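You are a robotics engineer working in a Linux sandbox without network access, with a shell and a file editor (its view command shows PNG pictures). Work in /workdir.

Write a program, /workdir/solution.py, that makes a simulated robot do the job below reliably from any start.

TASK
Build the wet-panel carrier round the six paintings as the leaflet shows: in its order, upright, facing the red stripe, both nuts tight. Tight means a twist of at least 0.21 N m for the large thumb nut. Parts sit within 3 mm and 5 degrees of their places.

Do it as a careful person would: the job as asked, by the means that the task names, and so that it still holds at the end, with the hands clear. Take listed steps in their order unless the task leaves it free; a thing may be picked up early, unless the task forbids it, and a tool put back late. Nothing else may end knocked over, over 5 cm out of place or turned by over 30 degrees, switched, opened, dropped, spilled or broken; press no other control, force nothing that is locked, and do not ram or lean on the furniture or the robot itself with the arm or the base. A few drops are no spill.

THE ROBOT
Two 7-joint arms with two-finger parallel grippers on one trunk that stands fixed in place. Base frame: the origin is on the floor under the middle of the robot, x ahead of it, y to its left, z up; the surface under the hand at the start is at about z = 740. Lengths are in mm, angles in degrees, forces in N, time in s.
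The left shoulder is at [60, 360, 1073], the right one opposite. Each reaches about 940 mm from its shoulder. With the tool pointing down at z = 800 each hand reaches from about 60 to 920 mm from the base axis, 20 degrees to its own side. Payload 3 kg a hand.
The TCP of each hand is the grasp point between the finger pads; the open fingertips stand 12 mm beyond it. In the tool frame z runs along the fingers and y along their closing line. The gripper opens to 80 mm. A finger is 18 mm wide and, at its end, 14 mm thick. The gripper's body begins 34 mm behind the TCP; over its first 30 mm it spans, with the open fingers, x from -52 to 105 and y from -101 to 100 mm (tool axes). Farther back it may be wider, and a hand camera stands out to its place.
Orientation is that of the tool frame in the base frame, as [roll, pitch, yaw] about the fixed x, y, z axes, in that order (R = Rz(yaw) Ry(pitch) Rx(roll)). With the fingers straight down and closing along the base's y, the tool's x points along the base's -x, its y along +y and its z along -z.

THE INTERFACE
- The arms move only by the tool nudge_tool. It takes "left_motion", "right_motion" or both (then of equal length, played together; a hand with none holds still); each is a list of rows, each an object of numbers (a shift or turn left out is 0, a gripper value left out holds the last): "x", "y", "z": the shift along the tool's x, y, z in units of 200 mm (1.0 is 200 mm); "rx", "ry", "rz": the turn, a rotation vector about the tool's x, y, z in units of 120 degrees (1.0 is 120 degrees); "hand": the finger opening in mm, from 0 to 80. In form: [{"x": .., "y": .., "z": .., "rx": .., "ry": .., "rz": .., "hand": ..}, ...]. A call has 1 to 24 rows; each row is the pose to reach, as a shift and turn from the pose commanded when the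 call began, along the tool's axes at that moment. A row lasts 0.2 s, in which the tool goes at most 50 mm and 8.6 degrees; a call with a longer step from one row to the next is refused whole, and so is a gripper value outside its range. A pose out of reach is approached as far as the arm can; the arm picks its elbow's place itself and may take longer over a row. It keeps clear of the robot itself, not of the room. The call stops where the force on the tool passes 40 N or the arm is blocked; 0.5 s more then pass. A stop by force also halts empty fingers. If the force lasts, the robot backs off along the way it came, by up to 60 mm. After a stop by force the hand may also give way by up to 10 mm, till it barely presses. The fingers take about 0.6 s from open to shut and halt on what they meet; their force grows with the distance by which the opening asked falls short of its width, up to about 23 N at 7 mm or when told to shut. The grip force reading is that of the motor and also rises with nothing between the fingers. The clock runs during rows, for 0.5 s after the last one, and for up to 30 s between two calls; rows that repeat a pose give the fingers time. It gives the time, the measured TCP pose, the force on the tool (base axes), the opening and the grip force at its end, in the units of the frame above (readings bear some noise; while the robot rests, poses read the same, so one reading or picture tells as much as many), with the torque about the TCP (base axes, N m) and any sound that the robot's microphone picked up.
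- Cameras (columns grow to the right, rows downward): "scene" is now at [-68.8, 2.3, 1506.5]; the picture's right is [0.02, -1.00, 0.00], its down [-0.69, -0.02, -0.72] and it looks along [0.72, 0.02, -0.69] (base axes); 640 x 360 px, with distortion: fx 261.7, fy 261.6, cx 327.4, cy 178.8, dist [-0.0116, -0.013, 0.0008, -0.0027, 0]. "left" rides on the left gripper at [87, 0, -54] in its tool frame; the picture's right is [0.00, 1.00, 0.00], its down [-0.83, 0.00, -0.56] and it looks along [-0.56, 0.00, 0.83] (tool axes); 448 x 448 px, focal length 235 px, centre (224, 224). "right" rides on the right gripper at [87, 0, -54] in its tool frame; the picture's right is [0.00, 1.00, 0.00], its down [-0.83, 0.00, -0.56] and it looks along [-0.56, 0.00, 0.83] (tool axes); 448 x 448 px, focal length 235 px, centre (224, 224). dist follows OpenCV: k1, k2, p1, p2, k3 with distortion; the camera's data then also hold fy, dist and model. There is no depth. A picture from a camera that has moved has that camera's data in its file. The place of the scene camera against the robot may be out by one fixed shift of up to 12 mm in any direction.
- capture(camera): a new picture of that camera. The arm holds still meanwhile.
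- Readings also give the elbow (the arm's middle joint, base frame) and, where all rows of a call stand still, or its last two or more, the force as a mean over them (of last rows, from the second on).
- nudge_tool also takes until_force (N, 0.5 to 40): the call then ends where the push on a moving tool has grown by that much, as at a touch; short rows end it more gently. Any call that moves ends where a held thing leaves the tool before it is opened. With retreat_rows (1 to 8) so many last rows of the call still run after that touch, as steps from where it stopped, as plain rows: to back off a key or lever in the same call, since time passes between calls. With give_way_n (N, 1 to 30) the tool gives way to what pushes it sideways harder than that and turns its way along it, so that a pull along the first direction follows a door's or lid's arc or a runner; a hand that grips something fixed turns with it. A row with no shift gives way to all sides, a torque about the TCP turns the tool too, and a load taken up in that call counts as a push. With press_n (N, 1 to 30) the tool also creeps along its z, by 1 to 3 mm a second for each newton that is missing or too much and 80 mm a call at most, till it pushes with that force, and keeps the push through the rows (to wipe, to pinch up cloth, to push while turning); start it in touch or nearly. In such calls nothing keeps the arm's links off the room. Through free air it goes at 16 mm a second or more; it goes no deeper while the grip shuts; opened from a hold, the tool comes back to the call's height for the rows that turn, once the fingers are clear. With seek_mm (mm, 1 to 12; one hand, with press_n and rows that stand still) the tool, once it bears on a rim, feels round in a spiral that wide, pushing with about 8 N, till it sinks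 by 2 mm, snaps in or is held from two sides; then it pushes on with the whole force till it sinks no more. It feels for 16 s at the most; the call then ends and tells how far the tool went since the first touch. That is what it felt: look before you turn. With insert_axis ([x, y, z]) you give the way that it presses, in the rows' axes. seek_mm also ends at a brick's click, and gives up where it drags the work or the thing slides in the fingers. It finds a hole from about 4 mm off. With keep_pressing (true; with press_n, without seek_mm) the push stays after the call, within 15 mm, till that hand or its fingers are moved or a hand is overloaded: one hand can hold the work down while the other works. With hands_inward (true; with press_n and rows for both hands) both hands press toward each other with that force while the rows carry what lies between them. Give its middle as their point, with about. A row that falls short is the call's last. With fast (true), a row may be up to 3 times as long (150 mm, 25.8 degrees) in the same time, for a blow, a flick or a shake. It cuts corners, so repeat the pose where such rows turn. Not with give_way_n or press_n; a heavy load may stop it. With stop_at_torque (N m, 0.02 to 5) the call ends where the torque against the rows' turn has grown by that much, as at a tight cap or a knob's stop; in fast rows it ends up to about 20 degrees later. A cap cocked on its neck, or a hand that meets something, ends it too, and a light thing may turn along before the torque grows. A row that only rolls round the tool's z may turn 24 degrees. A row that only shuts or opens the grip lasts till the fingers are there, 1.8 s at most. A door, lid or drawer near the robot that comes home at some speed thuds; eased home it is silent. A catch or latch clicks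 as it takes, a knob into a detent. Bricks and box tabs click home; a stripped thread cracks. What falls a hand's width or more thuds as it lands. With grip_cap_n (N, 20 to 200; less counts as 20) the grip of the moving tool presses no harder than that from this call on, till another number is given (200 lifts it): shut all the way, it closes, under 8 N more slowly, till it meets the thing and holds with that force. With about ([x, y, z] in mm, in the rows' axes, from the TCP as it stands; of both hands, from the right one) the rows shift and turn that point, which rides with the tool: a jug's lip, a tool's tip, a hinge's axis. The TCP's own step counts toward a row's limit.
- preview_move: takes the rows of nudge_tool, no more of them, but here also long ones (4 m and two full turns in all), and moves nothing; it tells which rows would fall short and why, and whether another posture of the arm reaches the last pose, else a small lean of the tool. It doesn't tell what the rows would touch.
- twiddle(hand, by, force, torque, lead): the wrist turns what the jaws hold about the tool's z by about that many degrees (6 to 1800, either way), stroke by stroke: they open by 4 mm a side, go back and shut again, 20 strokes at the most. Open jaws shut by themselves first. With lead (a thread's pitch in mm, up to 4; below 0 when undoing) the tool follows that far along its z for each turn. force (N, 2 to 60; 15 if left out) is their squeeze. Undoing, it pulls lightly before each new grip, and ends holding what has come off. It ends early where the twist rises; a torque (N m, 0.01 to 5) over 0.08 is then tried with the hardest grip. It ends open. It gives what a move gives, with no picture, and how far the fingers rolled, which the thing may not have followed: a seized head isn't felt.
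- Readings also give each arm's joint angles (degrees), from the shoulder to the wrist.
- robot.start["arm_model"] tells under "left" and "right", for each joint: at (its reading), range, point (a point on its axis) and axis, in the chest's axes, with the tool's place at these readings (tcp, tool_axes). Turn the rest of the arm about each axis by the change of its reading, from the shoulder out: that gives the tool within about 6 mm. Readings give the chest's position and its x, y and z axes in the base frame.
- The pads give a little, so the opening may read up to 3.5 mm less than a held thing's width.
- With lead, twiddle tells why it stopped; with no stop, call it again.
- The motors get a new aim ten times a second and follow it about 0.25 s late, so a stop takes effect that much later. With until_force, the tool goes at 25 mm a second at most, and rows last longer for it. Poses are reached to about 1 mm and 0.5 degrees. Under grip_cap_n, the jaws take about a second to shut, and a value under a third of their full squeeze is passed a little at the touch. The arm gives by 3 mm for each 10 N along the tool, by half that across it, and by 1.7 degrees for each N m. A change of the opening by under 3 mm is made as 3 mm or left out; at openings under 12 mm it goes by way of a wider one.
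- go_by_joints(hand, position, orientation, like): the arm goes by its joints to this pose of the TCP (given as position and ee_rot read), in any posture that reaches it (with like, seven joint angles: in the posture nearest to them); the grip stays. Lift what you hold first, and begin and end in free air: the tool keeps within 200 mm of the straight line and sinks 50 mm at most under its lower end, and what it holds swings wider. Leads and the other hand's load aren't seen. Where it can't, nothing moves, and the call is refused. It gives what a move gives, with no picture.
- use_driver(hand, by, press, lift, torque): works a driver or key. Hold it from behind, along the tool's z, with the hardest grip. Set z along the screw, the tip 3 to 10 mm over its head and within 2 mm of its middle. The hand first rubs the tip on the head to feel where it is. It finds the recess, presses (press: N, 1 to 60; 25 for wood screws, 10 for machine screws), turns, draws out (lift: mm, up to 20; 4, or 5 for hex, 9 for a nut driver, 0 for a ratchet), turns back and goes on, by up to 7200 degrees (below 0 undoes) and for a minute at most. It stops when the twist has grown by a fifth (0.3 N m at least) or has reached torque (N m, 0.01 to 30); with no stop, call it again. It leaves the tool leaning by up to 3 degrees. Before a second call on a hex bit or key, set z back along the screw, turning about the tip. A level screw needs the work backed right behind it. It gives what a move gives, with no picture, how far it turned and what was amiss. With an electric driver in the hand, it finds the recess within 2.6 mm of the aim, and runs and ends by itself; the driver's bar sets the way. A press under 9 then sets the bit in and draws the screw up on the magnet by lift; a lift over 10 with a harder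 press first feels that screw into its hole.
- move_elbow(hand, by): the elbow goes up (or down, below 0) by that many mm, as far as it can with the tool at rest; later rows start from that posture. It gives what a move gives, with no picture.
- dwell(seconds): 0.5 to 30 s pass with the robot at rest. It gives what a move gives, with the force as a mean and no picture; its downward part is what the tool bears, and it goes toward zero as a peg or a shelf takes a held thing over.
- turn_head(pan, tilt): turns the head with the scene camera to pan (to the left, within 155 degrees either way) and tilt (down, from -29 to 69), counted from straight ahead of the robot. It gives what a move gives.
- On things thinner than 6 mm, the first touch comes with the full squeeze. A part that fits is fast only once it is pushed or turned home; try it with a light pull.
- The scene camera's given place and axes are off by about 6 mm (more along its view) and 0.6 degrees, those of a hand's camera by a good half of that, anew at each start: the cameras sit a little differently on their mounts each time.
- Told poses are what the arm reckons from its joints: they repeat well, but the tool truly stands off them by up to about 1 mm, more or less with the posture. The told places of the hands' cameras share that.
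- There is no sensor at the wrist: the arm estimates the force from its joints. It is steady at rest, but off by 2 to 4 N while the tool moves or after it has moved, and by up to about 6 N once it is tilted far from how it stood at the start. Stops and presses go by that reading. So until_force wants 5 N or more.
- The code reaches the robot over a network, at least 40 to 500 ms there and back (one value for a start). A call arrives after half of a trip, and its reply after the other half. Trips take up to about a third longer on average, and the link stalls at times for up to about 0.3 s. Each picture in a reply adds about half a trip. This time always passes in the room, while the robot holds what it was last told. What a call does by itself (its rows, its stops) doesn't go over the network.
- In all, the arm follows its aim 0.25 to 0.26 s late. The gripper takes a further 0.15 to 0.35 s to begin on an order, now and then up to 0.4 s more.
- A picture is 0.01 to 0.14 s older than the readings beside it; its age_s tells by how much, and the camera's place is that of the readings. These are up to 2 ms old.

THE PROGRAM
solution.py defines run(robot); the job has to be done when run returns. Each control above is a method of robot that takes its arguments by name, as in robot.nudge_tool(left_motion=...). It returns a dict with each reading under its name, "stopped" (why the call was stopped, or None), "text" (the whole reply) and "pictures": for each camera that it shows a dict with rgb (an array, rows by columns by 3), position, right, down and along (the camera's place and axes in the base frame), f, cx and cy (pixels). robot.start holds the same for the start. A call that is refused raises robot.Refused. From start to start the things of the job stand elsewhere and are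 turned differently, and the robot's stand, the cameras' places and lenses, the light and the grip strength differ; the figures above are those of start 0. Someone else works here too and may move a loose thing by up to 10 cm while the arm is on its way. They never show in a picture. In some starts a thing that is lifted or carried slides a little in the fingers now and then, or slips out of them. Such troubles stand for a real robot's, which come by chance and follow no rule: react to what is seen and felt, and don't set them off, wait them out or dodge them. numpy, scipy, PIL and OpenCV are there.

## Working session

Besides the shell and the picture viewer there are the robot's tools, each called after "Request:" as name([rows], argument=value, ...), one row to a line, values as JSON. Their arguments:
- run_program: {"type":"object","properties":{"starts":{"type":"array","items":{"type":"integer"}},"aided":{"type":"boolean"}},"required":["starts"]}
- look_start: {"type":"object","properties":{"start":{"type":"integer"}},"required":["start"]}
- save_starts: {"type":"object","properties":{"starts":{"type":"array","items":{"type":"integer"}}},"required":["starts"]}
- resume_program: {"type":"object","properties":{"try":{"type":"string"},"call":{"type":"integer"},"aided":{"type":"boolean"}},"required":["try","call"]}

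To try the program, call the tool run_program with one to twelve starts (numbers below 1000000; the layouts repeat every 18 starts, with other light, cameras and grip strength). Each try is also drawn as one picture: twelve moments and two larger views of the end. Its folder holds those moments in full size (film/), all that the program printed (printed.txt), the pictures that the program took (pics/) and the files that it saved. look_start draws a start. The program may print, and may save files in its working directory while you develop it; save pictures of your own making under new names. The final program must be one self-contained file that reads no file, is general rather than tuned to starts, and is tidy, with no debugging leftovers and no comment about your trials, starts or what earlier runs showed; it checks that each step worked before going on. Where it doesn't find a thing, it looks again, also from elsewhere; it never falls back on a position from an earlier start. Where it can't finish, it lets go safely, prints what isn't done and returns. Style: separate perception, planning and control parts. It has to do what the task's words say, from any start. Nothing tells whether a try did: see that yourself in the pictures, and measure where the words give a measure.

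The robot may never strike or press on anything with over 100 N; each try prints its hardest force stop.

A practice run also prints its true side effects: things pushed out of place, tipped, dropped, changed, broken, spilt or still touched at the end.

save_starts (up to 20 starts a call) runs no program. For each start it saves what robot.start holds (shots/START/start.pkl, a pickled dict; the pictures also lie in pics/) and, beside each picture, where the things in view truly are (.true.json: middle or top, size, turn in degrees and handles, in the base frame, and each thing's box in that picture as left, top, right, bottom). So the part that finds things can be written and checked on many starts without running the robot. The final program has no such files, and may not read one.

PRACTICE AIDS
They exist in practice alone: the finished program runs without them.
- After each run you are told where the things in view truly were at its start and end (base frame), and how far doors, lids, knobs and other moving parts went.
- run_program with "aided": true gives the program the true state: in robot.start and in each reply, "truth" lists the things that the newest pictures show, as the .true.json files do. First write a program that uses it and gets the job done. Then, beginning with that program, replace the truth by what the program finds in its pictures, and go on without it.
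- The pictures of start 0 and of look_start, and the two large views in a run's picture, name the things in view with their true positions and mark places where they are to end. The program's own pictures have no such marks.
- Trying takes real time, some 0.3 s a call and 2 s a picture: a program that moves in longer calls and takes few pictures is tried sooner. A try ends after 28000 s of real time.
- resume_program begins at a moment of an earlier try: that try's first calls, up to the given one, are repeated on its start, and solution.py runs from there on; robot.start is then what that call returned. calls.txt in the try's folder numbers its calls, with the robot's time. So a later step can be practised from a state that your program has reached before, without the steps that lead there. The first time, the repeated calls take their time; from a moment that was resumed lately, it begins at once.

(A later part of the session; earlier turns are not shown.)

```bash
cd /workdir; cat src/g_bench.py src/f_control.py
```

```text
# =====================================================================================
# Perception: keeping track while the hands work
# =====================================================================================

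# A way in which a held part may have slid: how far down, how far round that to search, and how much better it has to
# fit to be believed. A panel is seen edge-on, so that its slides are easily mistaken.
Slide = namedtuple("Slide", "sunk spans doubt", defaults=(0, (0,) * 6, 0.0))
STILL, SHIFTED, TURNING = Slide(), Slide(0, (12, 0, 0, 0, 0, 0), 0.03), (9, 0, 9, 0, 12, 0)
SLIDES = {None: [STILL, *(Slide(sunk, doubt=0.04) for sunk in range(3, 22, 3)), Slide(0, TURNING, 0.12), Slide(10, TURNING, 0.12)],
          "guard": [STILL, Slide(0, TURNING, 0.35)],
          "painting": [STILL, *(Slide(sunk, doubt=0.15) for sunk in range(4, 29, 3)), Slide(0, TURNING, 0.25), Slide(12, TURNING, 0.25)]}
SLIDES["bar"] = SLIDES[None] + [SHIFTED]
SLIDES["handle"] = SLIDES["bar"] + [Slide(0, (2, 0, 0, 20, 0, 0), 0.08)]
REGRIPPED = [STILL, Slide(0, (2, 0, 0, 0, 0, 0), 0.03), SHIFTED._replace(doubt=0.25)]


class Bench:
    """What is known of the things on the table, and the looks that keep it true."""

    # Poses of the left hand to look over the table from: x, y, z, yaw and lean. The right hand's mirror them.
    TOURS = (((470, 480, 1080, 0, -15), (700, 540, 1080, -60, -15), (720, 270, 1080, -80, -15),
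              (470, 140, 1080, -20, -15), (640, 140, 1080, 70, -15), (600, 230, 1110, -15, 15)),
             ((560, 600, 1060, -45, -10), (760, 420, 1060, -130, -15), (560, 300, 1060, 0, -25),
              (660, 150, 1060, -40, -12), (480, 200, 1060, -75, -15), (620, 330, 1060, 90, -15)))
    TILES = list(itertools.product((500, 820), range(-560, 561, 280)))
    # How far the six values of a pose may be off: for a part in its holder, in the fingers, and on the floor.
    PLAY = {"wall": (0.3, 0.5, 0, 0, 0, 0.3), "guard": (3, 0.4, 0, 1.5, 0, 0.4), "painting": (3, 0.4, 0, 1.5, 0, 0.4)}
    HELD = {"wall": (2, 0.4, 2, 0.7, 2, 0.6), "guard": (0.15, 0.3, 0.2, 0.5, 0.2, 0.5), "painting": (1.2, 0.2, 1, 0.5, 0.8, 0.5),
            "bar": (1, 0.3, 1, 0.5, 1, 0.3), "handle": (1, 0.3, 1, 0.5, 1, 0.3), "nut": (0.6, 0.2, 0.35, 0.1, 0.7, 0)}
    SEATED = {"wall": (0.4, 0.3, 0.1, 0.1, 0.3, 0.1), "bar": (0.7, 0.7, 0.1, 0, 0, 0.4), "handle": (0.7, 0.7, 0.1, 0, 0, 0.4)}

    def __init__(self, arms):
        self.arms, self.parts, self.area, self.front = arms, [], None, None
        self.doubted, self.lost, self.unchecked = set(), {}, set()

    @property
    def floor(self):
        return floor_of(self.parts)

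    def room(self, hand, *without):
        return Room(hand, [part for part in self.parts if part not in without], self.arms.tools, self.arms.gaps, self.front)

    def park(self, hand):
        if np.abs(self.arms.tools[hand] - PARK[hand]).max() > 3:
            self.arms.travel(self.room(hand), PARK[hand])

    def tour(self, poses):
        views = []
        for hand in HANDS:
            self.park(other(hand))
            for x, y, z, yaw, lean in poses:
                self.arms.travel(self.room(hand), tool_pose(x, y * SIDE[hand], z, yaw * SIDE[hand], lean), 80)
                views.append(self.arms.picture(hand))
        return views

    def survey(self):
        """Looks over the whole table, and once more from elsewhere if something isn't found."""
        views = []
        for poses in self.TOURS:
            views += self.tour(poses)
            if self.parts:
                missing = [part.name for part in self.catch_up(views)]
            else:
                parts, missing = first_scene(views)
                if not missing:
                    self.parts, (self.area, self.front) = parts, table_area(views, parts)
            note("survey", missing, self)  #dbg
            if not missing:
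                return
        raise Missing("can't make out the " + ", ".join(missing))

    def catch_up(self, views):
        """Fits the known things anew, and looks for those that have gone or fallen. Returns the ones not found."""
        self.unchecked.update(of_kind(self.lost, *SMALL))
        strays = [part for part in self.parts
                  if (part in self.lost if part.parent else part.kind in SLABS or tilt_of(part.pose) > ASKEW)]
        gone = follow_up(views, [part for part in self.parts if part not in strays])
        strays += [wall for wall in of_kind(self.parts, "wall") if wall.parent is self.floor and self.floor not in gone
                   and wall not in strays and support(views, self.parts, wall)[0] < 0.45]
        for part in strays + of_kind(gone, *SMALL):
            last = self.lost.get(part, part.world())
            spots = [last[:2, 3]] + sorted(map(np.array, self.TILES), key=lambda tile: np.linalg.norm(tile - last[:2, 3]))
            found = find_fallen(views, self.parts, part, last, spots, 230)
            note("fallen", part, found, views, self)  #dbg
            gone = [thing for thing in gone if thing is not part] + [part] * (not found)
        self.lost = {part: pose for part, pose in self.lost.items() if part in gone}
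        return gone

    def inspect(self, part):
        """Looks closely, and from several sides, at a part that has fallen and at the things round it."""
        self.unchecked.discard(part)
        target, views = middle_of(part), []
        hand = min(HANDS, key=lambda hand: np.linalg.norm(target - shoulder(hand)))
        self.park(other(hand))
        for heading in np.multiply((-90, 0, 90, 180), -SIDE[hand]):
            for pose in itertools.islice(viewpoints(self.room(hand), target, heading), 1):
                self.arms.travel(self.room(hand), pose, 80)
                views.append(self.arms.picture(hand))
        for base in bases_of(self.parts):
            if base is not part and np.linalg.norm(middle_of(base) - target) < 230:
                refind(views, self.parts, base)
        found = len(views) > 1 and find_fallen(views, self.parts, part, part.pose, [target[:2]], 140)
        note("fallen", part, found, views, self)  #dbg
        if not found:
            raise Missing(f"the {part.name} isn't where it was")

    def sight(self, hand, part, shift=6.0, turn=3.0):
        """Fits a part from just above it. Trouble if it isn't where it was; less will do once a survey has borne it out."""
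        views, base = [self.arms.picture(hand)], part.base
        before = base.pose, part.pose
        if part.kind in LONG:
            search_along(views, self.parts, part)
        else:
            search(views, self.parts, base, sliding(base, shift, turn), (1, 1, 1, 1, 1, 0.6))
        freedoms = {base: sliding(base)}
        if part is not base:
            search(views, self.parts, part, np.multiply(self.PLAY[part.kind], (2, 0, 0, 2.7, 0, 0)), (0.7, 1, 1, 0.4, 1, 1))
            freedoms[part] = self.PLAY[part.kind]
        refine(views, self.parts, freedoms)
        note("sight", part, before, views, self)  #dbg
        if support(views, self.parts, part)[0] < (0.35 if part in self.doubted else 0.53 if part is base else 0.6):
            base.pose, part.pose = before
            self.doubted.add(part)
            self.lost[part] = part.world()
            raise Missing(f"the {part.name} isn't where it was")
        self.doubted.discard(part)
        return views

    def check_along(self, hand, part):
        """Trouble if a long part between the fingers has been moved along its length, which they can't feel."""
        pose = part.pose
        search_along([self.arms.picture(hand)], self.parts, part)
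        shift, part.pose = np.linalg.norm((part.pose - pose)[:2, 3]), pose
        note("along", part, shift)  #dbg
        if shift > 7:
            raise Trouble(f"the {part.name} has been moved")

    def check_loose(self, views):
        """Trouble if a small part that the views should show well has gone."""
        for part in loose(self.parts):
            pose = part.pose
            if support(views, self.parts, part)[1] > 10:
                search(views, self.parts, part, sliding(part, 5, 2), (1, 1, 1, 1, 1, 1))
                share, part.pose = support(views, self.parts, part)[0], pose
                note("loose", part, share)  #dbg
                if share < 0.2:
                    raise Missing(f"the {part.name} has been moved")

    def fit_held(self, hand, part, gripped, slides=None):
        """Fits a part in the fingers, where it was gripped or has slid to since. Returns the views."""
        views, answers = [self.arms.picture(hand)], []
        down, usual = -self.arms.tools[hand][2, :3], support(views, self.parts, part)[1]
        for sunk, spans, doubt in slides or SLIDES.get(part.kind, SLIDES[None]):
            part.pose = frame(*sunk * down) @ gripped
            for _ in range(2 * any(spans)):
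                search(views, self.parts, part, spans, (1.5 if spans[2] else 0.4, 1, 1.5, 1, 0.8, 1))
            start = part.pose
            refine(views, self.parts, {part: self.HELD[part.kind]}, tolerances=(2.5, 1.5, 1.0))
            share, amount = support(views, self.parts, part)
            answers.append((share * amount / max(amount, 0.8 * usual, 1) - doubt, start, part.pose))
        share, part.pose, _ = max(answers, key=lambda answer: answer[0])
        note("held", part, gripped, answers, self)  #dbg
        if share < 0.2:
            raise Trouble(f"the {part.name} doesn't show in the fingers")
        return views

    def fit_over(self, views, part, base):
        """Fits a held part together with the thing that it is to go on, so that the camera's errors cancel."""
        freedoms = {part: self.HELD[part.kind], base: sliding(base, 1.5, 0.7), views[0]: VIEW_SLACK}
        freedoms.update({thing: self.SEATED[thing.kind] for thing in of_kind(self.parts, *self.SEATED) if thing.parent is base})
        before = part.pose, base.pose  #dbg
        refine(views, self.parts, freedoms, tolerances=(2.5, 1.5, 1.0, 0.7))
        note("over", part, base, before, views, self)  #dbg

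    def fit_touch(self, hand, part, drop):
        """Takes in that a held part hangs lower than it seemed. A picture's error lies mostly along its line of sight."""
        sight = part.pose[:3, 3] - CAMERA_MOUNT[:3, 3]
        part.pose = frame(*sight * drop / -(self.arms.tools[hand][2, :3] @ sight)) @ part.pose

    def check_floor(self, views, shift=5.0, turn=2.0):
        """Finds the floor in a hand's views. Trouble if it isn't near where it was."""
        floor, pose = self.floor, self.floor.pose
        search(views, self.parts, floor, sliding(floor, shift, turn), (0.8, 0.8, 1, 1, 1, 0.4))
        refine(views, self.parts, {floor: sliding(floor, 2, 1)})
        share = support(views, self.parts, *moving_parts(self.parts, [floor]))[0]
        note("floor", floor, pose, share)  #dbg
        if share < 0.35:
            floor.pose = pose
            raise Missing("the floor isn't where it was")

    def seat_miss(self, hand, part, seat):
        """How far above its seat a part stands that has been let go, in mm at its higher end; infinite if not there."""
        views = [self.arms.picture(hand)]
        self.check_floor(views, 2.5, 1.0)
        answers = []
        for height in (0, 10, 30):
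            part.pose = raised(seat, height)
            if height:
                search(views, self.parts, part, (1.2, 0, 10, 0, 4, 0), (0.6, 1, 1, 1, 1, 1))
            refine(views, self.parts, {part: (0.5, 0.4, 1.5, 0.3, 0.8, 0.3 * (part.kind != "nut"))}, tolerances=(1.5, 1.0))
            answers.append((support(views, self.parts, part)[0] - 0.1 * (height > 0), part.pose))
        share, pose = max(answers, key=lambda answer: answer[0])
        note("seat", part, seat, answers)  #dbg
        part.pose = seat
        ends = apply(pose, box_corners(np.array(part.shape.bounds) * [1, 1, 0]))
        return ends[:, 2].max() - seat[2, 3] if share > 0.3 else np.inf

    def fit_nut(self, hand, nut):
        """Finds the floor again, which turning drags a little, and how high a nut stands on its rod."""
        views = [self.arms.picture(hand)]
        self.check_floor(views)
        search(views, self.parts, nut, (0, 0, 4, 0, 0, 0), (1, 1, 0.4, 1, 1, 1))
        refine(views, self.parts, {nut: (0, 0, 2, 0, 0, 0), self.floor: sliding(self.floor, 1, 0.5)})
        note("nutfit", nut, views, self)  #dbg

    def mouth(self, seat):
        """A panel's pose with its lower edge in the mouths of its grooves, as the two walls really stand."""
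        walls = [wall for wall in of_kind(self.parts, "wall") if wall.parent is self.floor]
        ends = [apply(wall.pose, (8 - GROOVE_DEPTH, seat[1, 3] * np.sign(wall.pose[0, 0]), WALL_HEIGHT)) for wall in walls]
        line = (ends[1] - ends[0]) * np.sign((ends[1] - ends[0])[0] * seat[0, 0])
        return self.floor.pose @ frame(*np.mean(ends, 0), np.degrees(np.arctan2(line[1], line[0])))


# =====================================================================================
# Control
# =====================================================================================

class Trouble(Exception):
    """A step didn't go as planned."""


class Missing(Trouble):
    """A thing isn't where it was last seen."""


class Arms:
    """Moves the two hands and keeps their latest readings."""

    ROWS = 22

    def __init__(self, robot):
        self.robot = robot
        chest = np.eye(4)
        chest[:3, :3], chest[:3, 3] = np.transpose(robot.start["chest axes"]), robot.start["chest position"]
        self.linkages = {hand: Linkage(robot.start["arm_model"][hand], chest) for hand in HANDS}
        self.aims = {}
        self._read(robot.start)
        self.cameras = {hand: Camera(hand, told_mount(self.tools[hand], robot.start["pictures"][hand])) for hand in HANDS}

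    def _read(self, reply):
        self.reply, self.stopped = reply, bool(reply.get("stopped"))
        self.tools = {hand: frame(*reply[hand + "_position"], *reply[hand + "_ee_rot"][::-1]) for hand in HANDS}
        self.gaps = {hand: reply[hand + "_finger_gap"] for hand in HANDS}
        self.angles = {hand: np.array(reply[hand + "_joint angles"], float) for hand in HANDS}
        for hand, tool in self.tools.items():
            miss = to_twist(inverse(self.aims.get(hand, tool)) @ tool)
            if hand not in self.aims or np.linalg.norm(miss[:3]) > 3 or np.linalg.norm(miss[3:]) > 1:
                self.aims[hand] = tool

    def _nudge(self, hand, poses, gap=None, **options):
        rows = []
        for pose in poses:
            values = to_twist(inverse(self.aims[hand]) @ pose) / [200, 200, 200, 120, 120, 120]
            rows.append(dict(zip(("x", "y", "z", "rx", "ry", "rz"), map(float, values))))
            if gap is not None:
                rows[-1]["hand"] = float(gap)
        reply = self.robot.nudge_tool(**{hand + "_motion": rows}, **options)
        start, self.aims[hand] = self.aims[hand], poses[-1]
        self._read(reply)
        if self.stopped or "press_n" in options:
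            self.aims[hand] = self.tools[hand]
        if self.stopped and "until_force" in options:
            line = poses[-1][:3, 3] - start[:3, 3]
            share = (self.tools[hand][:3, 3] - start[:3, 3]) @ line / max(line @ line, 1e-6)
            self.aims[hand] = blend(hand, start, poses[-1], np.clip(share, 0, 1))

    def follow(self, hand, poses, step=45.0, turn=7.5, gap=None, **options):
        """Takes the tool through the poses. False if a stop ended the move."""
        rows = way(hand, [self.aims[hand]] + list(poses), step, turn)
        while rows:
            batch, rows = rows[:self.ROWS], rows[self.ROWS:]
            self._nudge(hand, batch, gap, **options)
            if self.stopped:
                return False
            if rows and self.aims[hand] is not batch[-1]:
                if np.linalg.norm(to_twist(inverse(self.aims[hand]) @ batch[-1]) * [1, 1, 1, 3, 3, 3]) > 20:
                    raise Trouble(f"the {hand} hand fell short")
                rows[:1] = way(hand, [self.aims[hand], rows[0]], step, turn)
        return True

    def move(self, hand, *poses, **options):
        """A move through free air, which has to arrive."""
        if not self.follow(hand, poses, **options):
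            raise Trouble(f"the {hand} hand was stopped on its way")
        if np.linalg.norm(self.tools[hand][:3, 3] - poses[-1][:3, 3]) > 6:
            raise Trouble(f"the {hand} hand fell short")

    def swing(self, hand, pose, posture):
        """A move by the joints. False if the robot refuses it.

        Where it would bulge far out the robot takes a way of its own, so a wide swing is made in two halves.
        """
        halfway = (self.angles[hand] + posture) / 2
        middle = self.linkages[hand].forward(halfway)[0]
        if np.linalg.norm((middle - (self.tools[hand] + pose) / 2)[:3, 3]) > 160:
            return self.swing(hand, middle, halfway) and self.swing(hand, pose, posture)
        angles = Rotation.from_matrix(pose[:3, :3]).as_euler("xyz", degrees=True)
        try:
            reply = self.robot.go_by_joints(hand=hand, position=pose[:3, 3].tolist(), orientation=angles.tolist(),
                                            like=posture.tolist())
        except self.robot.Refused:
            return False
        self.aims[hand] = pose
        self._read(reply)
        if self.stopped:
            raise Trouble(f"the {hand} hand was stopped on its way")
        return True

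    def travel(self, room, goal, gap=None):
        """Takes a hand to a pose anywhere in its reach."""
        hand = room.hand
        if room.spare(goal, gap) < 0:
            raise Trouble(f"there is no room for the {hand} hand")
        if np.abs(to_twist(inverse(self.aims[hand]) @ goal) / [8, 8, 8, 1, 1, 1]).max() < 12:
            if room.clear(way(hand, [self.aims[hand], goal], 15.0, 10.0), min(room.spare(goal) - 2, 15)):
                return self.move(hand, goal, gap=gap)
        for first, last, posture in room.routes(self.aims[hand], goal, self.linkages[hand], self.angles[hand]):
            if np.abs(first - self.aims[hand]).max() > 2:
                self.move(hand, first)
            if posture is None:
                self.move(hand, last)
            if posture is None or self.swing(hand, last, posture):
                return self.move(hand, goal, gap=gap)
        raise Trouble(f"the {hand} hand has no clear way")

    def feel(self, hand, pose, force=6.0, step=4.0):
        """Moves gently toward a pose. True if the tool met something first."""
        return not self.follow(hand, [pose], step=step, turn=2.0, until_force=force)

    def settle(self, hand, pose, point=(0, 0, 0), tolerance=0.25, tries=8):
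        """Brings a point of the tool over its goal. The joints land in small steps, so the aim is varied till one fits."""
        aim = pose
        for attempt in range(tries):
            self.move(hand, raised(aim, 1.2 * (attempt % 2)), step=15.0, turn=3.0)
            miss = (apply(self.tools[hand], point) - apply(pose, point)) * [1, 1, 0]
            if np.linalg.norm(miss) < tolerance:
                break
            aim = frame(*(-0.6 * miss)) @ aim
        self.aims[hand] = self.tools[hand]

    def press_down(self, hand, depth, force=8.0, step=1.5):
        """Lowers the tool by a depth, and follows where a chamfer leads it aside. Returns the depth left to go."""
        bottom = self.tools[hand][2, 3] - depth
        for _ in range(5):
            before = self.tools[hand][2, 3]
            if not self.feel(hand, raised(self.aims[hand], bottom - self.aims[hand][2, 3]), force, step):
                break
            if before - self.tools[hand][2, 3] < 0.7:
                break
            aside = (self.tools[hand][:3, 3] - self.aims[hand][:3, 3]) * [1, 1, 0]
            self.follow(hand, [frame(*aside) @ self.aims[hand]])
        return self.tools[hand][2, 3] - bottom

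    def seek(self, hand):
        """Feels round for a hole while pressing lightly."""
        self._nudge(hand, [self.aims[hand]] * 3, press_n=6.0, seek_mm=4.0)

    def twiddle(self, hand, angle):
        """Screws what lies between the fingers down by an angle. True if the twist rose first."""
        self._read(self.robot.twiddle(hand=hand, by=angle, force=10.0, lead=1.0))
        self.aims[hand] = self.tools[hand]
        return self.stopped

    def grip(self, hand, gap):
        self._nudge(hand, [self.aims[hand]], gap)

    def rest(self, seconds=0.5):
        self._read(self.robot.dwell(seconds=seconds))

    def picture(self, name):
        self.rest()
        picture = self.robot.capture(camera=name)["pictures"][name]
        return View(self.cameras[name], picture, self.tools, self.gaps)
```

```bash
cd /workdir; cat src/b_vision.py
```

```text
# =====================================================================================
# Perception: fitting poses to edges
# =====================================================================================

class Camera(Posed):
    """A camera's told place on its hand, and what has been learnt about how it really sits, as a pose in that frame."""

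    def __init__(self, name, mount=CAMERA_MOUNT):
        self.name, self.mount, self.pose = name, mount, np.eye(4)


class View(Posed):
    """One picture, with the state of both hands at its time."""

    def __init__(self, camera, picture, tools, gaps):
        self.camera, self.tools, self.gaps = camera, dict(tools), dict(gaps)
        self.focal = np.array([picture["f"], picture.get("fy", picture["f"])], float)
        self.centre = np.array([picture["cx"], picture["cy"]], float) - 0.5
        rgb = np.asarray(picture["rgb"])
        if "dist" in picture:
            matrix = np.array([[self.focal[0], 0, self.centre[0]], [0, self.focal[1], self.centre[1]], [0, 0, 1]])
            rgb = cv2.undistort(rgb, matrix, np.asarray(picture["dist"], float))
        self.rgb = rgb.astype(np.float32)
        self.size = np.array(rgb.shape[1::-1])
        self.told = camera_pose(picture)
        self.pose = np.eye(4)
        self.free = np.ones(rgb.shape[:2], bool)
        if camera.name in HANDS:
            self.tools[camera.name] = self.told @ inverse(camera.mount)
            self._mask_fingers()

    @property
    def eye(self):
        """The camera's pose: as told, with the mount's correction and this picture's own."""
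        return self.told @ self.camera.pose @ self.pose

    def project(self, points, eye=None):
        local = apply(inverse(self.eye if eye is None else eye), points)
        depth = np.maximum(local[..., 2], 1.0)
        return local[..., :2] / depth[..., None] * self.focal + self.centre, depth

    def shows(self, pixels, margin=3):
        inside = ((pixels >= margin) & (pixels < self.size - 1 - margin)).all(-1)
        index = np.where(inside[..., None], np.round(pixels), 0).astype(int)
        return inside & self.free[index[..., 1], index[..., 0]]

    def sample(self, pixels, image=None):
        flat = np.asarray(pixels, np.float32).reshape(len(pixels), -1, 2)
        values = cv2.remap(self.rgb if image is None else image, flat[..., 0], flat[..., 1], cv2.INTER_LINEAR,
                           borderMode=cv2.BORDER_REPLICATE)
        return values.reshape(pixels.shape[:-1] + values.shape[2:])

    def _mask_fingers(self):
        mask = np.zeros(self.free.shape, np.uint8)
        for box in finger_boxes(self.gaps[self.camera.name]):
            pixels, _ = self.project(box_corners(box), self.camera.mount @ self.camera.pose)
            cv2.fillConvexPoly(mask, cv2.convexHull(np.round(pixels).astype(np.int32)), 1)
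        mask[-40:] = 1
        self.free = cv2.dilate(mask, np.ones((7, 7), np.uint8)) == 0


def camera_pose(picture):
    pose = np.eye(4)
    pose[:3, :3] = Rotation.from_matrix(np.column_stack([picture[k] for k in ("right", "down", "along")])).as_matrix()
    pose[:3, 3] = picture["position"]
    return pose


def told_mount(tool, picture):
    """Where a picture puts its camera on the tool. About a millimetre off the usual place is the readings' own error."""
    offset = (inverse(tool @ CAMERA_MOUNT) @ camera_pose(picture))[:3, 3]
    return CAMERA_MOUNT @ frame(*offset * (np.abs(offset) > 1.2))


def box_corners(box):
    return np.array(list(itertools.product(*box.T)))


def hidden(points, view, parts):
    """Which of the points lie behind a part or behind the other hand."""
    solids = [(part.world(view.tools), part.shape.boxes) for part in parts]
    solids += [(view.tools[hand], np.concatenate([finger_boxes(view.gaps[hand]), PALM_BOXES]))
               for hand in HANDS if hand != view.camera.name]
    blocked = np.zeros(len(points), bool)
    for pose, boxes in solids:
        back = inverse(pose)
        start = apply(back, points)
        ray = apply(back, view.eye[:3, 3]) - start
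        ray[np.abs(ray) < 1e-6] = 1e-6
        hull = np.array([[boxes[:, 0].min(0), boxes[:, 1].max(0)]])
        near = np.flatnonzero(crosses(start, ray, hull) & ~blocked)
        blocked[near] = crosses(start[near], ray[near], boxes + [[0.15], [-0.15]])
    return blocked


def crosses(start, ray, boxes):
    ends = (boxes[None] - start[:, None, None]) / ray[:, None, None]
    enter, leave = ends.min(2).max(2), ends.max(2).min(2)
    return ((enter < leave) & (leave > 0) & (enter < 1)).any(1)


class Edges:
    """The pieces of edge that a view should show, and the contrast found across each of them."""

    STEP = 0.5

    def __init__(self, view, parts, scene, reach):
        self.view, self.parts = view, parts
        eye = view.eye[:3, 3]
        columns = []
        for index, part in enumerate(parts):
            pose, pieces = part.world(view.tools), part.shape.pieces
            middle, along = apply(pose, pieces[:, :3]), pieces[:, 3:6] @ pose[:3, :3].T
            middle += pieces[:, 10:] * unit(np.cross(along, eye - middle) + 1e-9)
            columns.append(np.c_[middle, along * pieces[:, 6:7], pieces[:, 7:10] @ pose[:3, :3].T,
                                 apply(inverse(pose), middle), np.full(len(pieces), index)])
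        table = np.vstack(columns)
        pixel, depth = view.project(table[:, :3])
        span = view.project(table[:, :3] + table[:, 3:6] / 2)[0] - view.project(table[:, :3] - table[:, 3:6] / 2)[0]
        length = np.linalg.norm(span, axis=1)
        keep = np.flatnonzero((depth > 25) & (length > 1.5) & view.shows(pixel - span * 0.4) & view.shows(pixel + span * 0.4))
        for shift in (-0.3, 0.3):
            keep = keep[~hidden(table[keep, :3] + shift * table[keep, 3:6], view, scene)]
        table, self.pixel, span, length = table[keep], pixel[keep], span[keep], length[keep]
        self.local, self.owner = table[:, 9:12], table[:, 12].astype(int)
        self.normal = span[:, ::-1] * [1, -1] / length[:, None]
        self.offsets = np.arange(-reach, reach + 0.1, self.STEP)
        self.weight = np.minimum(length / 8, 1.0)
        self.contrast = np.zeros((len(keep), len(self.offsets)))
        if len(keep):
            self.weight *= np.where(self._crowded(), 0.15, 1.0)
            darker = ((view.project(table[:, :3] + table[:, 6:9])[0] - self.pixel) * self.normal).sum(1)
            self.contrast = self._contrast(span, np.sign(np.round(darker, 2)))

    def _crowded(self):
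        """Pieces that run so close beside another that the two blur into one."""
        first, second = cKDTree(self.pixel).query_pairs(9.0, output_type="ndarray").T
        across = np.abs(((self.pixel[first] - self.pixel[second]) * self.normal[first]).sum(1))
        close = (np.abs((self.normal[first] * self.normal[second]).sum(1)) > 0.95) & (across < 2.6) & (across > 0.15)
        crowded = np.zeros(len(self.pixel), bool)
        crowded[first[close]] = crowded[second[close]] = True
        return crowded

    def _contrast(self, span, darker):
        offsets = np.arange(self.offsets[0] - 2.5, self.offsets[-1] + 2.6, self.STEP)
        grid = (self.pixel[:, None, None] + offsets[None, :, None, None] * self.normal[:, None, None]
                + np.linspace(-0.38, 0.38, 7)[None, None, :, None] * span[:, None, None])
        profile = self.view.sample(grid).mean(2)
        slope = gaussian_filter1d(profile, 0.6 / self.STEP, axis=1, order=1)[:, 5:-5] / self.STEP
        light, warm, green = np.moveaxis(slope @ OPPONENT, -1, 0)
        contrast = np.sqrt(light ** 2 + warm ** 2 + green ** 2)
        contrast *= np.where(light * darker[:, None] > 0, 0.2, 1.0)
        return contrast * np.sqrt(150 / (profile.mean((1, 2))[:, None] + 25))

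    def misfit(self):
        """Where the pieces are now expected, as offsets from where they were looked for, and in the room."""
        points = np.zeros_like(self.local)
        for index, part in enumerate(self.parts):
            mine = self.owner == index
            points[mine] = apply(part.world(self.view.tools), self.local[mine])
        return ((self.view.project(points)[0] - self.pixel) * self.normal).sum(1), points

    def jacobian(self, points, item):
        """Change of those offsets with a twist of a part, a camera's mount or a view."""
        view, eye = self.view, self.view.eye
        local = apply(inverse(eye), points)
        scaled = self.normal * view.focal / local[:, 2:]
        gradient = np.c_[scaled, -(scaled * local[:, :2]).sum(1) / local[:, 2]] @ eye[:3, :3].T
        if isinstance(item, Part):
            pose = view.tools[item.parent] @ pads(item.pose) if item.held else item.world(view.tools)
            gradient *= np.array([part.rides_on(item) for part in self.parts])[self.owner][:, None]
        else:
            pose = eye
            gradient *= -float(item is view or item is view.camera)
        return np.c_[gradient @ pose[:3, :3], np.radians(np.cross(points - pose[:3, 3], gradient)) @ pose[:3, :3]]

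    def nearest(self, expected, tolerance):
        """Offset and sureness of the edge in the picture that best answers each piece."""
        contrast = self.contrast
        peak = (contrast[:, 1:-1] >= contrast[:, :-2]) & (contrast[:, 1:-1] > contrast[:, 2:])
        closeness = np.exp(-0.5 * ((self.offsets[1:-1] - expected[:, None]) / tolerance) ** 2)
        best = np.argmax(peak * np.sqrt(contrast[:, 1:-1]) * sureness(contrast[:, 1:-1]) * closeness, axis=1) + 1
        rows = np.arange(len(best))
        before, at, after = (contrast[rows, best + k] for k in (-1, 0, 1))
        fine = np.clip(0.5 * (after - before) / np.maximum(2 * at - before - after, 1e-6), -0.5, 0.5)
        return self.offsets[best] + fine * self.STEP, sureness(at) * peak[rows, best - 1]


OPPONENT = np.array([[0.33, 0.8, 0.6], [0.34, 0.0, -1.2], [0.33, -0.8, 0.6]], np.float32)


def sureness(contrast):
    return contrast ** 2 / (contrast ** 2 + 25.0)


def moving_parts(scene, items):
    return [part for part in scene if any(part.rides_on(item) for item in items)]


def search(views, scene, part, spans, steps):
    """Moves the part to the best pose on a grid of twists in its own frame."""
    axes = [np.arange(-round(span / step), round(span / step) + 1) * step if span else [0.0]
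            for span, step in zip(spans, steps)]
    twists = np.array(list(itertools.product(*axes)), np.float32)
    total = np.zeros(len(twists))
    for view in views:
        probe = Edges(view, moving_parts(scene, [part]), scene, 1)
        if not len(probe.pixel):
            continue
        rates = np.abs(probe.jacobian(probe.misfit()[1], part))
        edges = Edges(view, probe.parts, scene, int(np.clip(np.percentile(rates @ spans, 90) + 2, 4, 45)))
        rates = edges.jacobian(edges.misfit()[1], part).astype(np.float32) / edges.STEP
        blur = max(np.median(np.abs(rates) @ (np.array(steps) * (np.array(spans) > 0))) * 0.25, 0.7)
        answer = gaussian_filter1d(sureness(edges.contrast / 1.5), blur, axis=1)
        answer = (answer - answer.mean(1, keepdims=True)) * edges.weight[:, None]
        answer[:, [0, -1]] = 0
        last = answer.shape[1] - 1
        for piece, rate in zip(answer, rates):
            total += piece[np.clip(twists @ rate + (last / 2 + 0.5), 0, last).astype(int)]
    part.shift(twists[np.argmax(total - 1e-6 * np.abs(twists).sum(1))].astype(float))


def refine(views, scene, freedoms, steady=(), tolerances=(2.0, 1.0, 0.7)):
    """Fits poses to the edges. freedoms gives, for each part, camera or view, how far its six values may be off.

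    Parts in steady are taken as known and help to place the cameras.
    Returns the standard error left in each of those values.
    """
    items = list(freedoms)
    parts = moving_parts(scene, [item for item in items if isinstance(item, Part)] + list(steady))
    starts = [item.pose for item in items]
    spread = np.concatenate([freedoms[item] for item in items]).astype(float)
    loose = spread > 0
    prior = 1 / spread[loose] ** 2
    for tolerance in tolerances:
        all_edges = [Edges(view, parts, scene, int(2.5 * tolerance + 2)) for view in views]
        for _ in range(3):
            matrix = np.diag(prior)
            vector = -prior * np.concatenate([item.shift_since(start) for start, item in zip(starts, items)])[loose]
            for edges in all_edges:
                if not len(edges.pixel):
                    continue
                expected, points = edges.misfit()
                found, sure = edges.nearest(expected, tolerance * 1.5)
                error = found - expected
                weight = edges.weight * sure / (1 + (error / (0.7 * tolerance)) ** 2) ** 2 / 0.5 ** 2
                rates = np.hstack([edges.jacobian(points, item) for item in items])[:, loose]
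                matrix += rates.T @ (rates * weight[:, None])
                vector += rates.T @ (weight * error)
            step = np.zeros(len(spread))
            step[loose] = np.linalg.solve(matrix, vector)
            for item, twist in zip(items, step.reshape(-1, 6)):
                item.shift(twist)
    errors = np.zeros(len(spread))
    errors[loose] = np.sqrt(np.diag(np.linalg.inv(matrix)))
    return dict(zip(items, errors.reshape(-1, 6)))


def support(views, scene, *parts):
    """The share of the parts' edges that the views bear out, and how many pieces of edge they should show."""
    agreed = expected = 0.0
    for view in views:
        edges = Edges(view, parts, scene, 3)
        if len(edges.pixel):
            found, sure = edges.nearest(np.zeros(len(edges.pixel)), 1.0)
            agreed += (edges.weight * np.minimum(1.4 * sure, 1) * np.exp(-0.5 * (found / 0.8) ** 2)).sum()
            expected += edges.weight.sum()
    return agreed / max(expected, 1.0), expected


def evidence(views, scene, *parts):
    """How many more of the parts' pieces of edge the views bear out than belie."""
    share, amount = support(views, scene, *parts)
    return (2 * share - 1) * amount


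def search_along(views, scene, part):
    """Fits a long part that may also have been moved along its length."""
    start, answers = part.pose, []
    for shift in range(-108, 109, 12):
        part.pose = start @ frame(x=shift)
        search(views, scene, part, (7, 5, 0, 0, 0, 3), (0.7, 1, 1, 1, 1, 0.6))
        refine(views, scene, {part: (2, 2, 0.7, 0, 0.3, 2)}, tolerances=(2.5, 1.5, 1.0))
        answers.append((evidence(views, scene, part) - 4 * (shift != 0), part.shift_since(start)))
    part.pose = start @ from_twist(max(answers, key=lambda answer: answer[0])[1] * (1, 1, 0, 0, 0, 1))
```

```bash
cd /workdir; cat src/a_model.py
```

```text
"""Builds the wet-panel carrier round its six paintings, as the leaflet shows.

Parts of the program:
  models      the shapes of the parts and of the hand
  perception  finds the parts in pictures and fits their poses to the edges seen
  planning    reach, clearance and the choice of grips and of the place to work at
  control     arm and gripper moves
  the job     the leaflet's steps, each one checked before the next begins

Lengths are in mm and angles in degrees, unless a name or a comment says otherwise.
"""
import copy
import heapq
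import itertools
from collections import Counter, namedtuple

import cv2
import numpy as np
from scipy.ndimage import gaussian_filter1d
from scipy.optimize import linear_sum_assignment
from scipy.spatial import cKDTree
from scipy.spatial.transform import Rotation

# =====================================================================================
# Models
# =====================================================================================

X, Y, Z = np.eye(3)
HANDS = ("left", "right")
TABLE = 740.0


def unit(v):
    return v / np.linalg.norm(v, axis=-1, keepdims=True)


def wrap(angle, period=360.0):
    return (angle + period / 2) % period - period / 2


def frame(x=0.0, y=0.0, z=0.0, yaw=0.0, pitch=0.0, roll=0.0):
    angles = np.radians([yaw, pitch, roll])
    (cy, cp, cr), (sy, sp, sr) = np.cos(angles).tolist(), np.sin(angles).tolist()
    return np.array([[cy * cp, cy * sp * sr - sy * cr, cy * sp * cr + sy * sr, x],
                     [sy * cp, sy * sp * sr + cy * cr, sy * sp * cr - cy * sr, y],
                     [-sp, cp * sr, cp * cr, z], [0, 0, 0, 1]])


def from_twist(twist):
    """Pose from a shift and a rotation vector (degrees)."""
    pose = np.eye(4)
    pose[:3, :3] = Rotation.from_rotvec(twist[3:], degrees=True).as_matrix()
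    pose[:3, 3] = twist[:3]
    return pose


def to_twist(pose):
    return np.r_[pose[:3, 3], Rotation.from_matrix(pose[:3, :3]).as_rotvec(degrees=True)]


def inverse(pose):
    back = np.eye(4)
    back[:3, :3] = pose[:3, :3].T
    back[:3, 3] = -pose[:3, :3].T @ pose[:3, 3]
    return back


def apply(pose, points):
    return np.asarray(points, float) @ pose[:3, :3].T + pose[:3, 3]


def yaw_of(pose):
    return np.degrees(np.arctan2(pose[1, 0], pose[0, 0]))


def tilt_of(pose):
    """Angle between a part's own upward axis and the vertical."""
    return np.degrees(np.arccos(np.clip(pose[2, 2], -1, 1)))


def upright(pose):
    return frame(*pose[:3, 3], yaw_of(pose))


def raised(pose, height):
    return frame(z=height) @ pose


class Shape:
    """A part as solid boxes, which hide things, and short pieces of edge, which show in pictures.

    A piece has a middle, a direction, a length, the way to its darker side if that is
    known, and a radius if it is the axis of a round bar, of which the outline shows.
    """

    PIECE = 11.0

    def __init__(self):
        self.boxes = np.zeros((0, 2, 3))
        self.pieces = np.zeros((0, 11))
        self.outer = None

    def solid(self, low, high):
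        self.boxes = np.concatenate([self.boxes, [np.sort([low, high], axis=0)]])
        return self

    def edge(self, start, end, dark=(0, 0, 0), radius=0.0):
        start, end = np.array(start, float), np.array(end, float)
        length = np.linalg.norm(end - start)
        count = int(np.ceil(length / self.PIECE))
        rows = [np.r_[start + (end - start) * (i + 0.5) / count, (end - start) / length, length / count, dark, radius]
                for i in range(count)]
        self.pieces = np.vstack([self.pieces, rows])
        return self

    def outline(self, corners, dark_inside=False):
        corners = np.array(corners, float)
        for start, end in zip(corners, np.roll(corners, -1, axis=0)):
            self.edge(start, end, unit(corners.mean(0) - (start + end) / 2) * dark_inside)
        return self

    def rectangle(self, x0, x1, y0, y1, z, dark_inside=False):
        return self.outline([(x0, y0, z), (x1, y0, z), (x1, y1, z), (x0, y1, z)], dark_inside)

    def circle(self, x, y, z, radius, count, dark_inside=False):
        angles = np.arange(count) * 2 * np.pi / count
        reach = radius * (1 + 1 / np.cos(np.pi / count)) / 2
        return self.outline([(x + reach * np.cos(a), y + reach * np.sin(a), z) for a in angles], dark_inside)

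    def block(self, x0, x1, y0, y1, z0, z1):
        self.solid((x0, y0, z0), (x1, y1, z1))
        self.rectangle(x0, x1, y0, y1, z0).rectangle(x0, x1, y0, y1, z1)
        for x, y in itertools.product((x0, x1), (y0, y1)):
            self.edge((x, y, z0), (x, y, z1))
        return self

    def round_bar(self, start, end, radius):
        return self.edge(start, end, radius=radius).edge(start, end, radius=-radius)

    def within(self, *boxes):
        """Sets the boxes that a hand has to keep clear of, where they differ from the solid ones."""
        self.outer = np.array(boxes, float)
        return self

    @property
    def hull(self):
        return self.boxes if self.outer is None else self.outer

    @property
    def bounds(self):
        return self.boxes[:, 0].min(0), self.boxes[:, 1].max(0)


# Each part has its origin in the middle of the face that it stands on. The floor's stripe and the
# painted side of a panel look along -y, the grooves of a wall along +x.
FLOOR_TOP = 15.0
ROD_X, ROD_TOP = 101.0, 153.0
WALL_X = 77.6
WALL_HEIGHT, TENON = 108.0, 9.0
GROOVE_Y = 63.0 - 18.0 * np.arange(8)
GROOVE_WIDTH, GROOVE_MOUTH, GROOVE_DEPTH = 4.9, 6.2, 6.0
PAINTING_HEIGHT, GUARD_HEIGHT = 100.0, 36.0
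BAR_HEIGHT, BAR_PAD, PLATE_HEIGHT, HANDLE_HEIGHT, NUT_HEIGHT = 12.0, 4.0, 5.0, 55.0, 14.0
GRIP_RADIUS, GRIP_HEIGHT, NUT_COLLAR = 6.2, 46.5, 4.0
BAR_SEAT, HANDLE_SEAT, NUT_SEAT, THREAD_START = 119.0, 131.0, 136.0, 143.0
STAND_HEIGHT = 16.0
SLOT_Y, SLOT_FLOOR = (-80.0, -40.0, 20.0, 80.0), 5.0


def floor_shape():
    shape = Shape().block(-116, 116, -83, 83, 0, FLOOR_TOP)
    for side in (-1, 1):
        shape.rectangle(side * WALL_X - 4.35, side * WALL_X + 4.35, -50.3, 50.3, FLOOR_TOP, dark_inside=True)
        shape.solid((side * ROD_X - 2.1, -2.1, FLOOR_TOP), (side * ROD_X + 2.1, 2.1, ROD_TOP))
        shape.round_bar((side * ROD_X, 0, FLOOR_TOP), (side * ROD_X, 0, ROD_TOP - 2), 3.0)
    shape.edge((-60, -74, FLOOR_TOP), (60, -74, FLOOR_TOP), dark=-Y)
    return shape.within(shape.boxes[0], *[((x - 5, -5, 0), (x + 5, 5, ROD_TOP)) for x in (-ROD_X, ROD_X)])


def wall_shape():
    root = 8 - GROOVE_DEPTH
    shape = Shape().solid((-8, -76, 0), (root, 76, WALL_HEIGHT)).block(-4, 4, -50, 50, -TENON, 0)
    limits = np.r_[-76, np.sort(np.r_[GROOVE_Y - GROOVE_WIDTH / 2, GROOVE_Y + GROOVE_WIDTH / 2]), 76]
    for z in (0, WALL_HEIGHT):
        shape.edge((-8, -76, z), (-8, 76, z)).edge((-8, -76, z), (8, -76, z)).edge((-8, 76, z), (8, 76, z))
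    for y in (-76, 76):
        shape.edge((-8, y, 0), (-8, y, WALL_HEIGHT))
    for y0, y1 in limits.reshape(-1, 2):
        shape.solid((root, y0, 0), (8, y1, WALL_HEIGHT))
        shape.edge((8, y0, 0), (8, y1, 0)).edge((8, y0, WALL_HEIGHT), (8, y1, WALL_HEIGHT))
        for y, outward in ((y0, -Y), (y1, Y)):
            shape.edge((8, y, 0), (8, y, WALL_HEIGHT))
            if abs(y) < 76:
                lip = y - outward[1] * (GROOVE_MOUTH - GROOVE_WIDTH) / 2
                shape.edge((root, lip, WALL_HEIGHT), (8, lip, WALL_HEIGHT), dark=outward)
    for y in GROOVE_Y:
        shape.edge((root, y - GROOVE_WIDTH / 2, WALL_HEIGHT), (root, y + GROOVE_WIDTH / 2, WALL_HEIGHT), dark=X)
    return shape.within(((-8, -76, 0), (8, 76, WALL_HEIGHT)), ((-4, -50, -TENON), (4, 50, 0)))


def stand_shape():
    return Shape().block(-22, 22, -65, 65, 0, STAND_HEIGHT).rectangle(-4.35, 4.35, -50.3, 50.3, STAND_HEIGHT, dark_inside=True)


def rack_shape():
    shape = Shape().block(-60, 60, -95, 95, 0, 20)
    for y, side in itertools.product(SLOT_Y, (-1, 1)):
        shape.edge((-60, y + side * 2.35, 20), (60, y + side * 2.35, 20), dark=-side * Y)
    return shape


def bar_shape():
    shape = Shape().block(-116, 116, -24, 24, BAR_PAD, BAR_HEIGHT).solid((-60, -18, 0), (60, 18, BAR_PAD))
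    for side in (-1, 1):
        shape.circle(side * ROD_X, 0, BAR_HEIGHT, 3.8, 8)
    return shape


def handle_shape():
    """Little but the plate's ends tells where the handle lies along its length, so they count several times."""
    shape = Shape().solid((-116, -13, 0), (116, 13, PLATE_HEIGHT)).rectangle(-116, 116, -13, 13, PLATE_HEIGHT)
    axis = GRIP_HEIGHT
    shape.round_bar((-34, 0, axis), (34, 0, axis), GRIP_RADIUS).solid((-50, -4.9, axis - 4.9), (50, 4.9, axis + 4.9))
    for side in (-1, 1):
        shape.edge((-116, side * 13, 0), (116, side * 13, 0)).circle(side * ROD_X, 0, PLATE_HEIGHT, 3.8, 8)
        for _ in range(3):
            shape.edge((side * 116, -13, PLATE_HEIGHT), (side * 116, 13, PLATE_HEIGHT))
        shape.solid((side * 44, -6, PLATE_HEIGHT), (side * 57, 6, axis))
    return shape.within(shape.boxes[0], ((-57, -7, 0), (57, 7, HANDLE_HEIGHT)))


def nut_shape():
    """A knurled disc on a collar."""
    shape = Shape().solid((-5, -5, 0), (5, 5, NUT_COLLAR))
    for x, y in ((12.8, 5.3), (9.8, 9.8), (5.3, 12.8)):
        shape.solid((-x, -y, NUT_COLLAR), (x, y, NUT_HEIGHT))
    shape.circle(0, 0, NUT_HEIGHT, 3.2, 8, dark_inside=True).circle(0, 0, NUT_HEIGHT, 13.0, 16).circle(0, 0, 4.8, 13.8, 16)
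    shape.circle(0, 0, 0, 3.2, 8, dark_inside=True).circle(0, 0, 0, 6.8, 10).circle(0, 0, NUT_COLLAR, 6.8, 10)
    return shape.round_bar((0, 0, 5), (0, 0, NUT_HEIGHT - 1), 14.0).within(((-14, -14, 0), (14, 14, NUT_HEIGHT)))


def leaflet_shape():
    sheet, shape = frame(0, -97, 0, roll=-30), Shape()
    for x0, x1, low, high in ((-210, 210, 8, 305), (93, 190, 18, 85)):
        shape.outline(apply(sheet, [(x0, 0, low), (x1, 0, low), (x1, 0, high), (x0, 0, high)]))
    for height in (100, 188):
        shape.edge(*apply(sheet, [(-200, 0, height), (200, 0, height)]))
    steps = apply(sheet, np.linspace(0, 310, 9)[:, None] * Z)
    for lower, upper in zip(steps, steps[1:]):
        shape.solid((-208, upper[1] + 2, lower[2]), (208, 97, upper[2] - 6))
    return shape.within(*[((-214, lower[1], lower[2]), (214, 97, upper[2])) for lower, upper in zip(steps, steps[1:])])


PANELS, LONG, SMALL = ("guard", "painting"), ("bar", "handle"), ("nut", "handle", "bar")
SHAPES = {
    "leaflet": leaflet_shape(),
    "floor": floor_shape(),
    "wall": wall_shape(),
    "guard": Shape().block(-75, 75, -2, 2, 0, GUARD_HEIGHT),
    "painting": Shape().block(-75, 75, -2, 2, 0, PAINTING_HEIGHT),
    "bar": bar_shape(),
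    "handle": handle_shape(),
    "nut": nut_shape(),
    "stand": stand_shape(),
    "rack": rack_shape(),
}

# The flat parts: the frame of the middle, with y across the faces, the half width, half thickness and half height.
SLABS = {"painting": (frame(z=50), 75, 2, 50), "guard": (frame(z=18), 75, 2, 18), "wall": (frame(z=54, yaw=90), 76, 8, 54)}

# The hand camera in the tool frame: picture's right, picture's down, line of sight, place.
CAMERA_MOUNT = np.array([[0, -0.8274, -0.5616, 86.6], [1, 0, 0, 0], [0, -0.5616, 0.8274, -53.6], [0, 0, 0, 1]])


def finger_boxes(gap):
    """The two fingers in the tool frame: pads, sloping shanks and roots."""
    boxes = []
    for side in (-1, 1):
        for half, inner, outer, top, bottom in ((9.2, 0, 14.5, -8, 12), (10, 4, 21, -16, -6), (11, 8, 28, -25, -14), (13, 8, 38, -46, -23)):
            boxes.append(np.sort([(-half, side * (gap / 2 + inner), top), (half, side * (gap / 2 + outer), bottom)], 0))
    return np.array(boxes)


# Palm (lower and upper), wrist, camera (lower and upper), the camera's strut and the block on the far side from it.
PALM_BOXES = np.array([[(-21, -102, -60), (21, 102, -34)], [(-31, -102, -112), (31, 102, -60)],
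                       [(-48, -66, -215), (48, 66, -104)], [(74, -16, -60), (105, 16, -46)], [(74, -16, -86), (113, 16, -60)],
                       [(25, -8, -102), (90, 8, -62)], [(-52, -18, -60), (-28, 18, -43)]], float)


class Posed:
    """Something whose pose can be fitted by twists about its own axes, or about the pads if it is held."""

    held = False

    def shift(self, twist):
        if self.held:
            self.pose = pads(self.pose) @ from_twist(twist) @ inverse(pads(self.pose)) @ self.pose
        else:
            self.pose = self.pose @ from_twist(twist)

    def shift_since(self, pose):
        return to_twist(inverse(pads(pose)) @ self.pose @ inverse(pose) @ pads(pose) if self.held else inverse(pose) @ self.pose)


def pads(pose):
    """The tool's frame, turned about the closing line till its z points to the foot of a part held at this pose."""
    return frame(pitch=np.degrees(np.arctan2(-pose[0, 2], -pose[2, 2])))


class Part(Posed):
    """A thing on the table: its pose counts from its parent, which is another part, a hand's name or None."""

    def __init__(self, kind, pose, parent=None, name=None):
        self.kind, self.shape, self.pose, self.parent = kind, SHAPES[kind], pose, parent
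        self.name = name or kind

    def __deepcopy__(self, memo):
        return Part(self.kind, self.pose, copy.deepcopy(self.parent, memo), self.name)

    def world(self, tools=None):
        """Pose in the base frame; tools gives the poses of the hands by name."""
        if self.parent is None:
            return self.pose
        if isinstance(self.parent, Part):
            return self.parent.world(tools) @ self.pose
        return tools[self.parent] @ self.pose

    @property
    def held(self):
        return self.parent in HANDS

    @property
    def holder(self):
        """The name of the hand that carries the part, or None."""
        return self.parent.holder if isinstance(self.parent, Part) else self.parent

    @property
    def base(self):
        """The part that stands on the table and bears this one."""
        return self.parent.base if isinstance(self.parent, Part) else self

    def rides_on(self, other):
        return self is other or (isinstance(self.parent, Part) and self.parent.rides_on(other))
```

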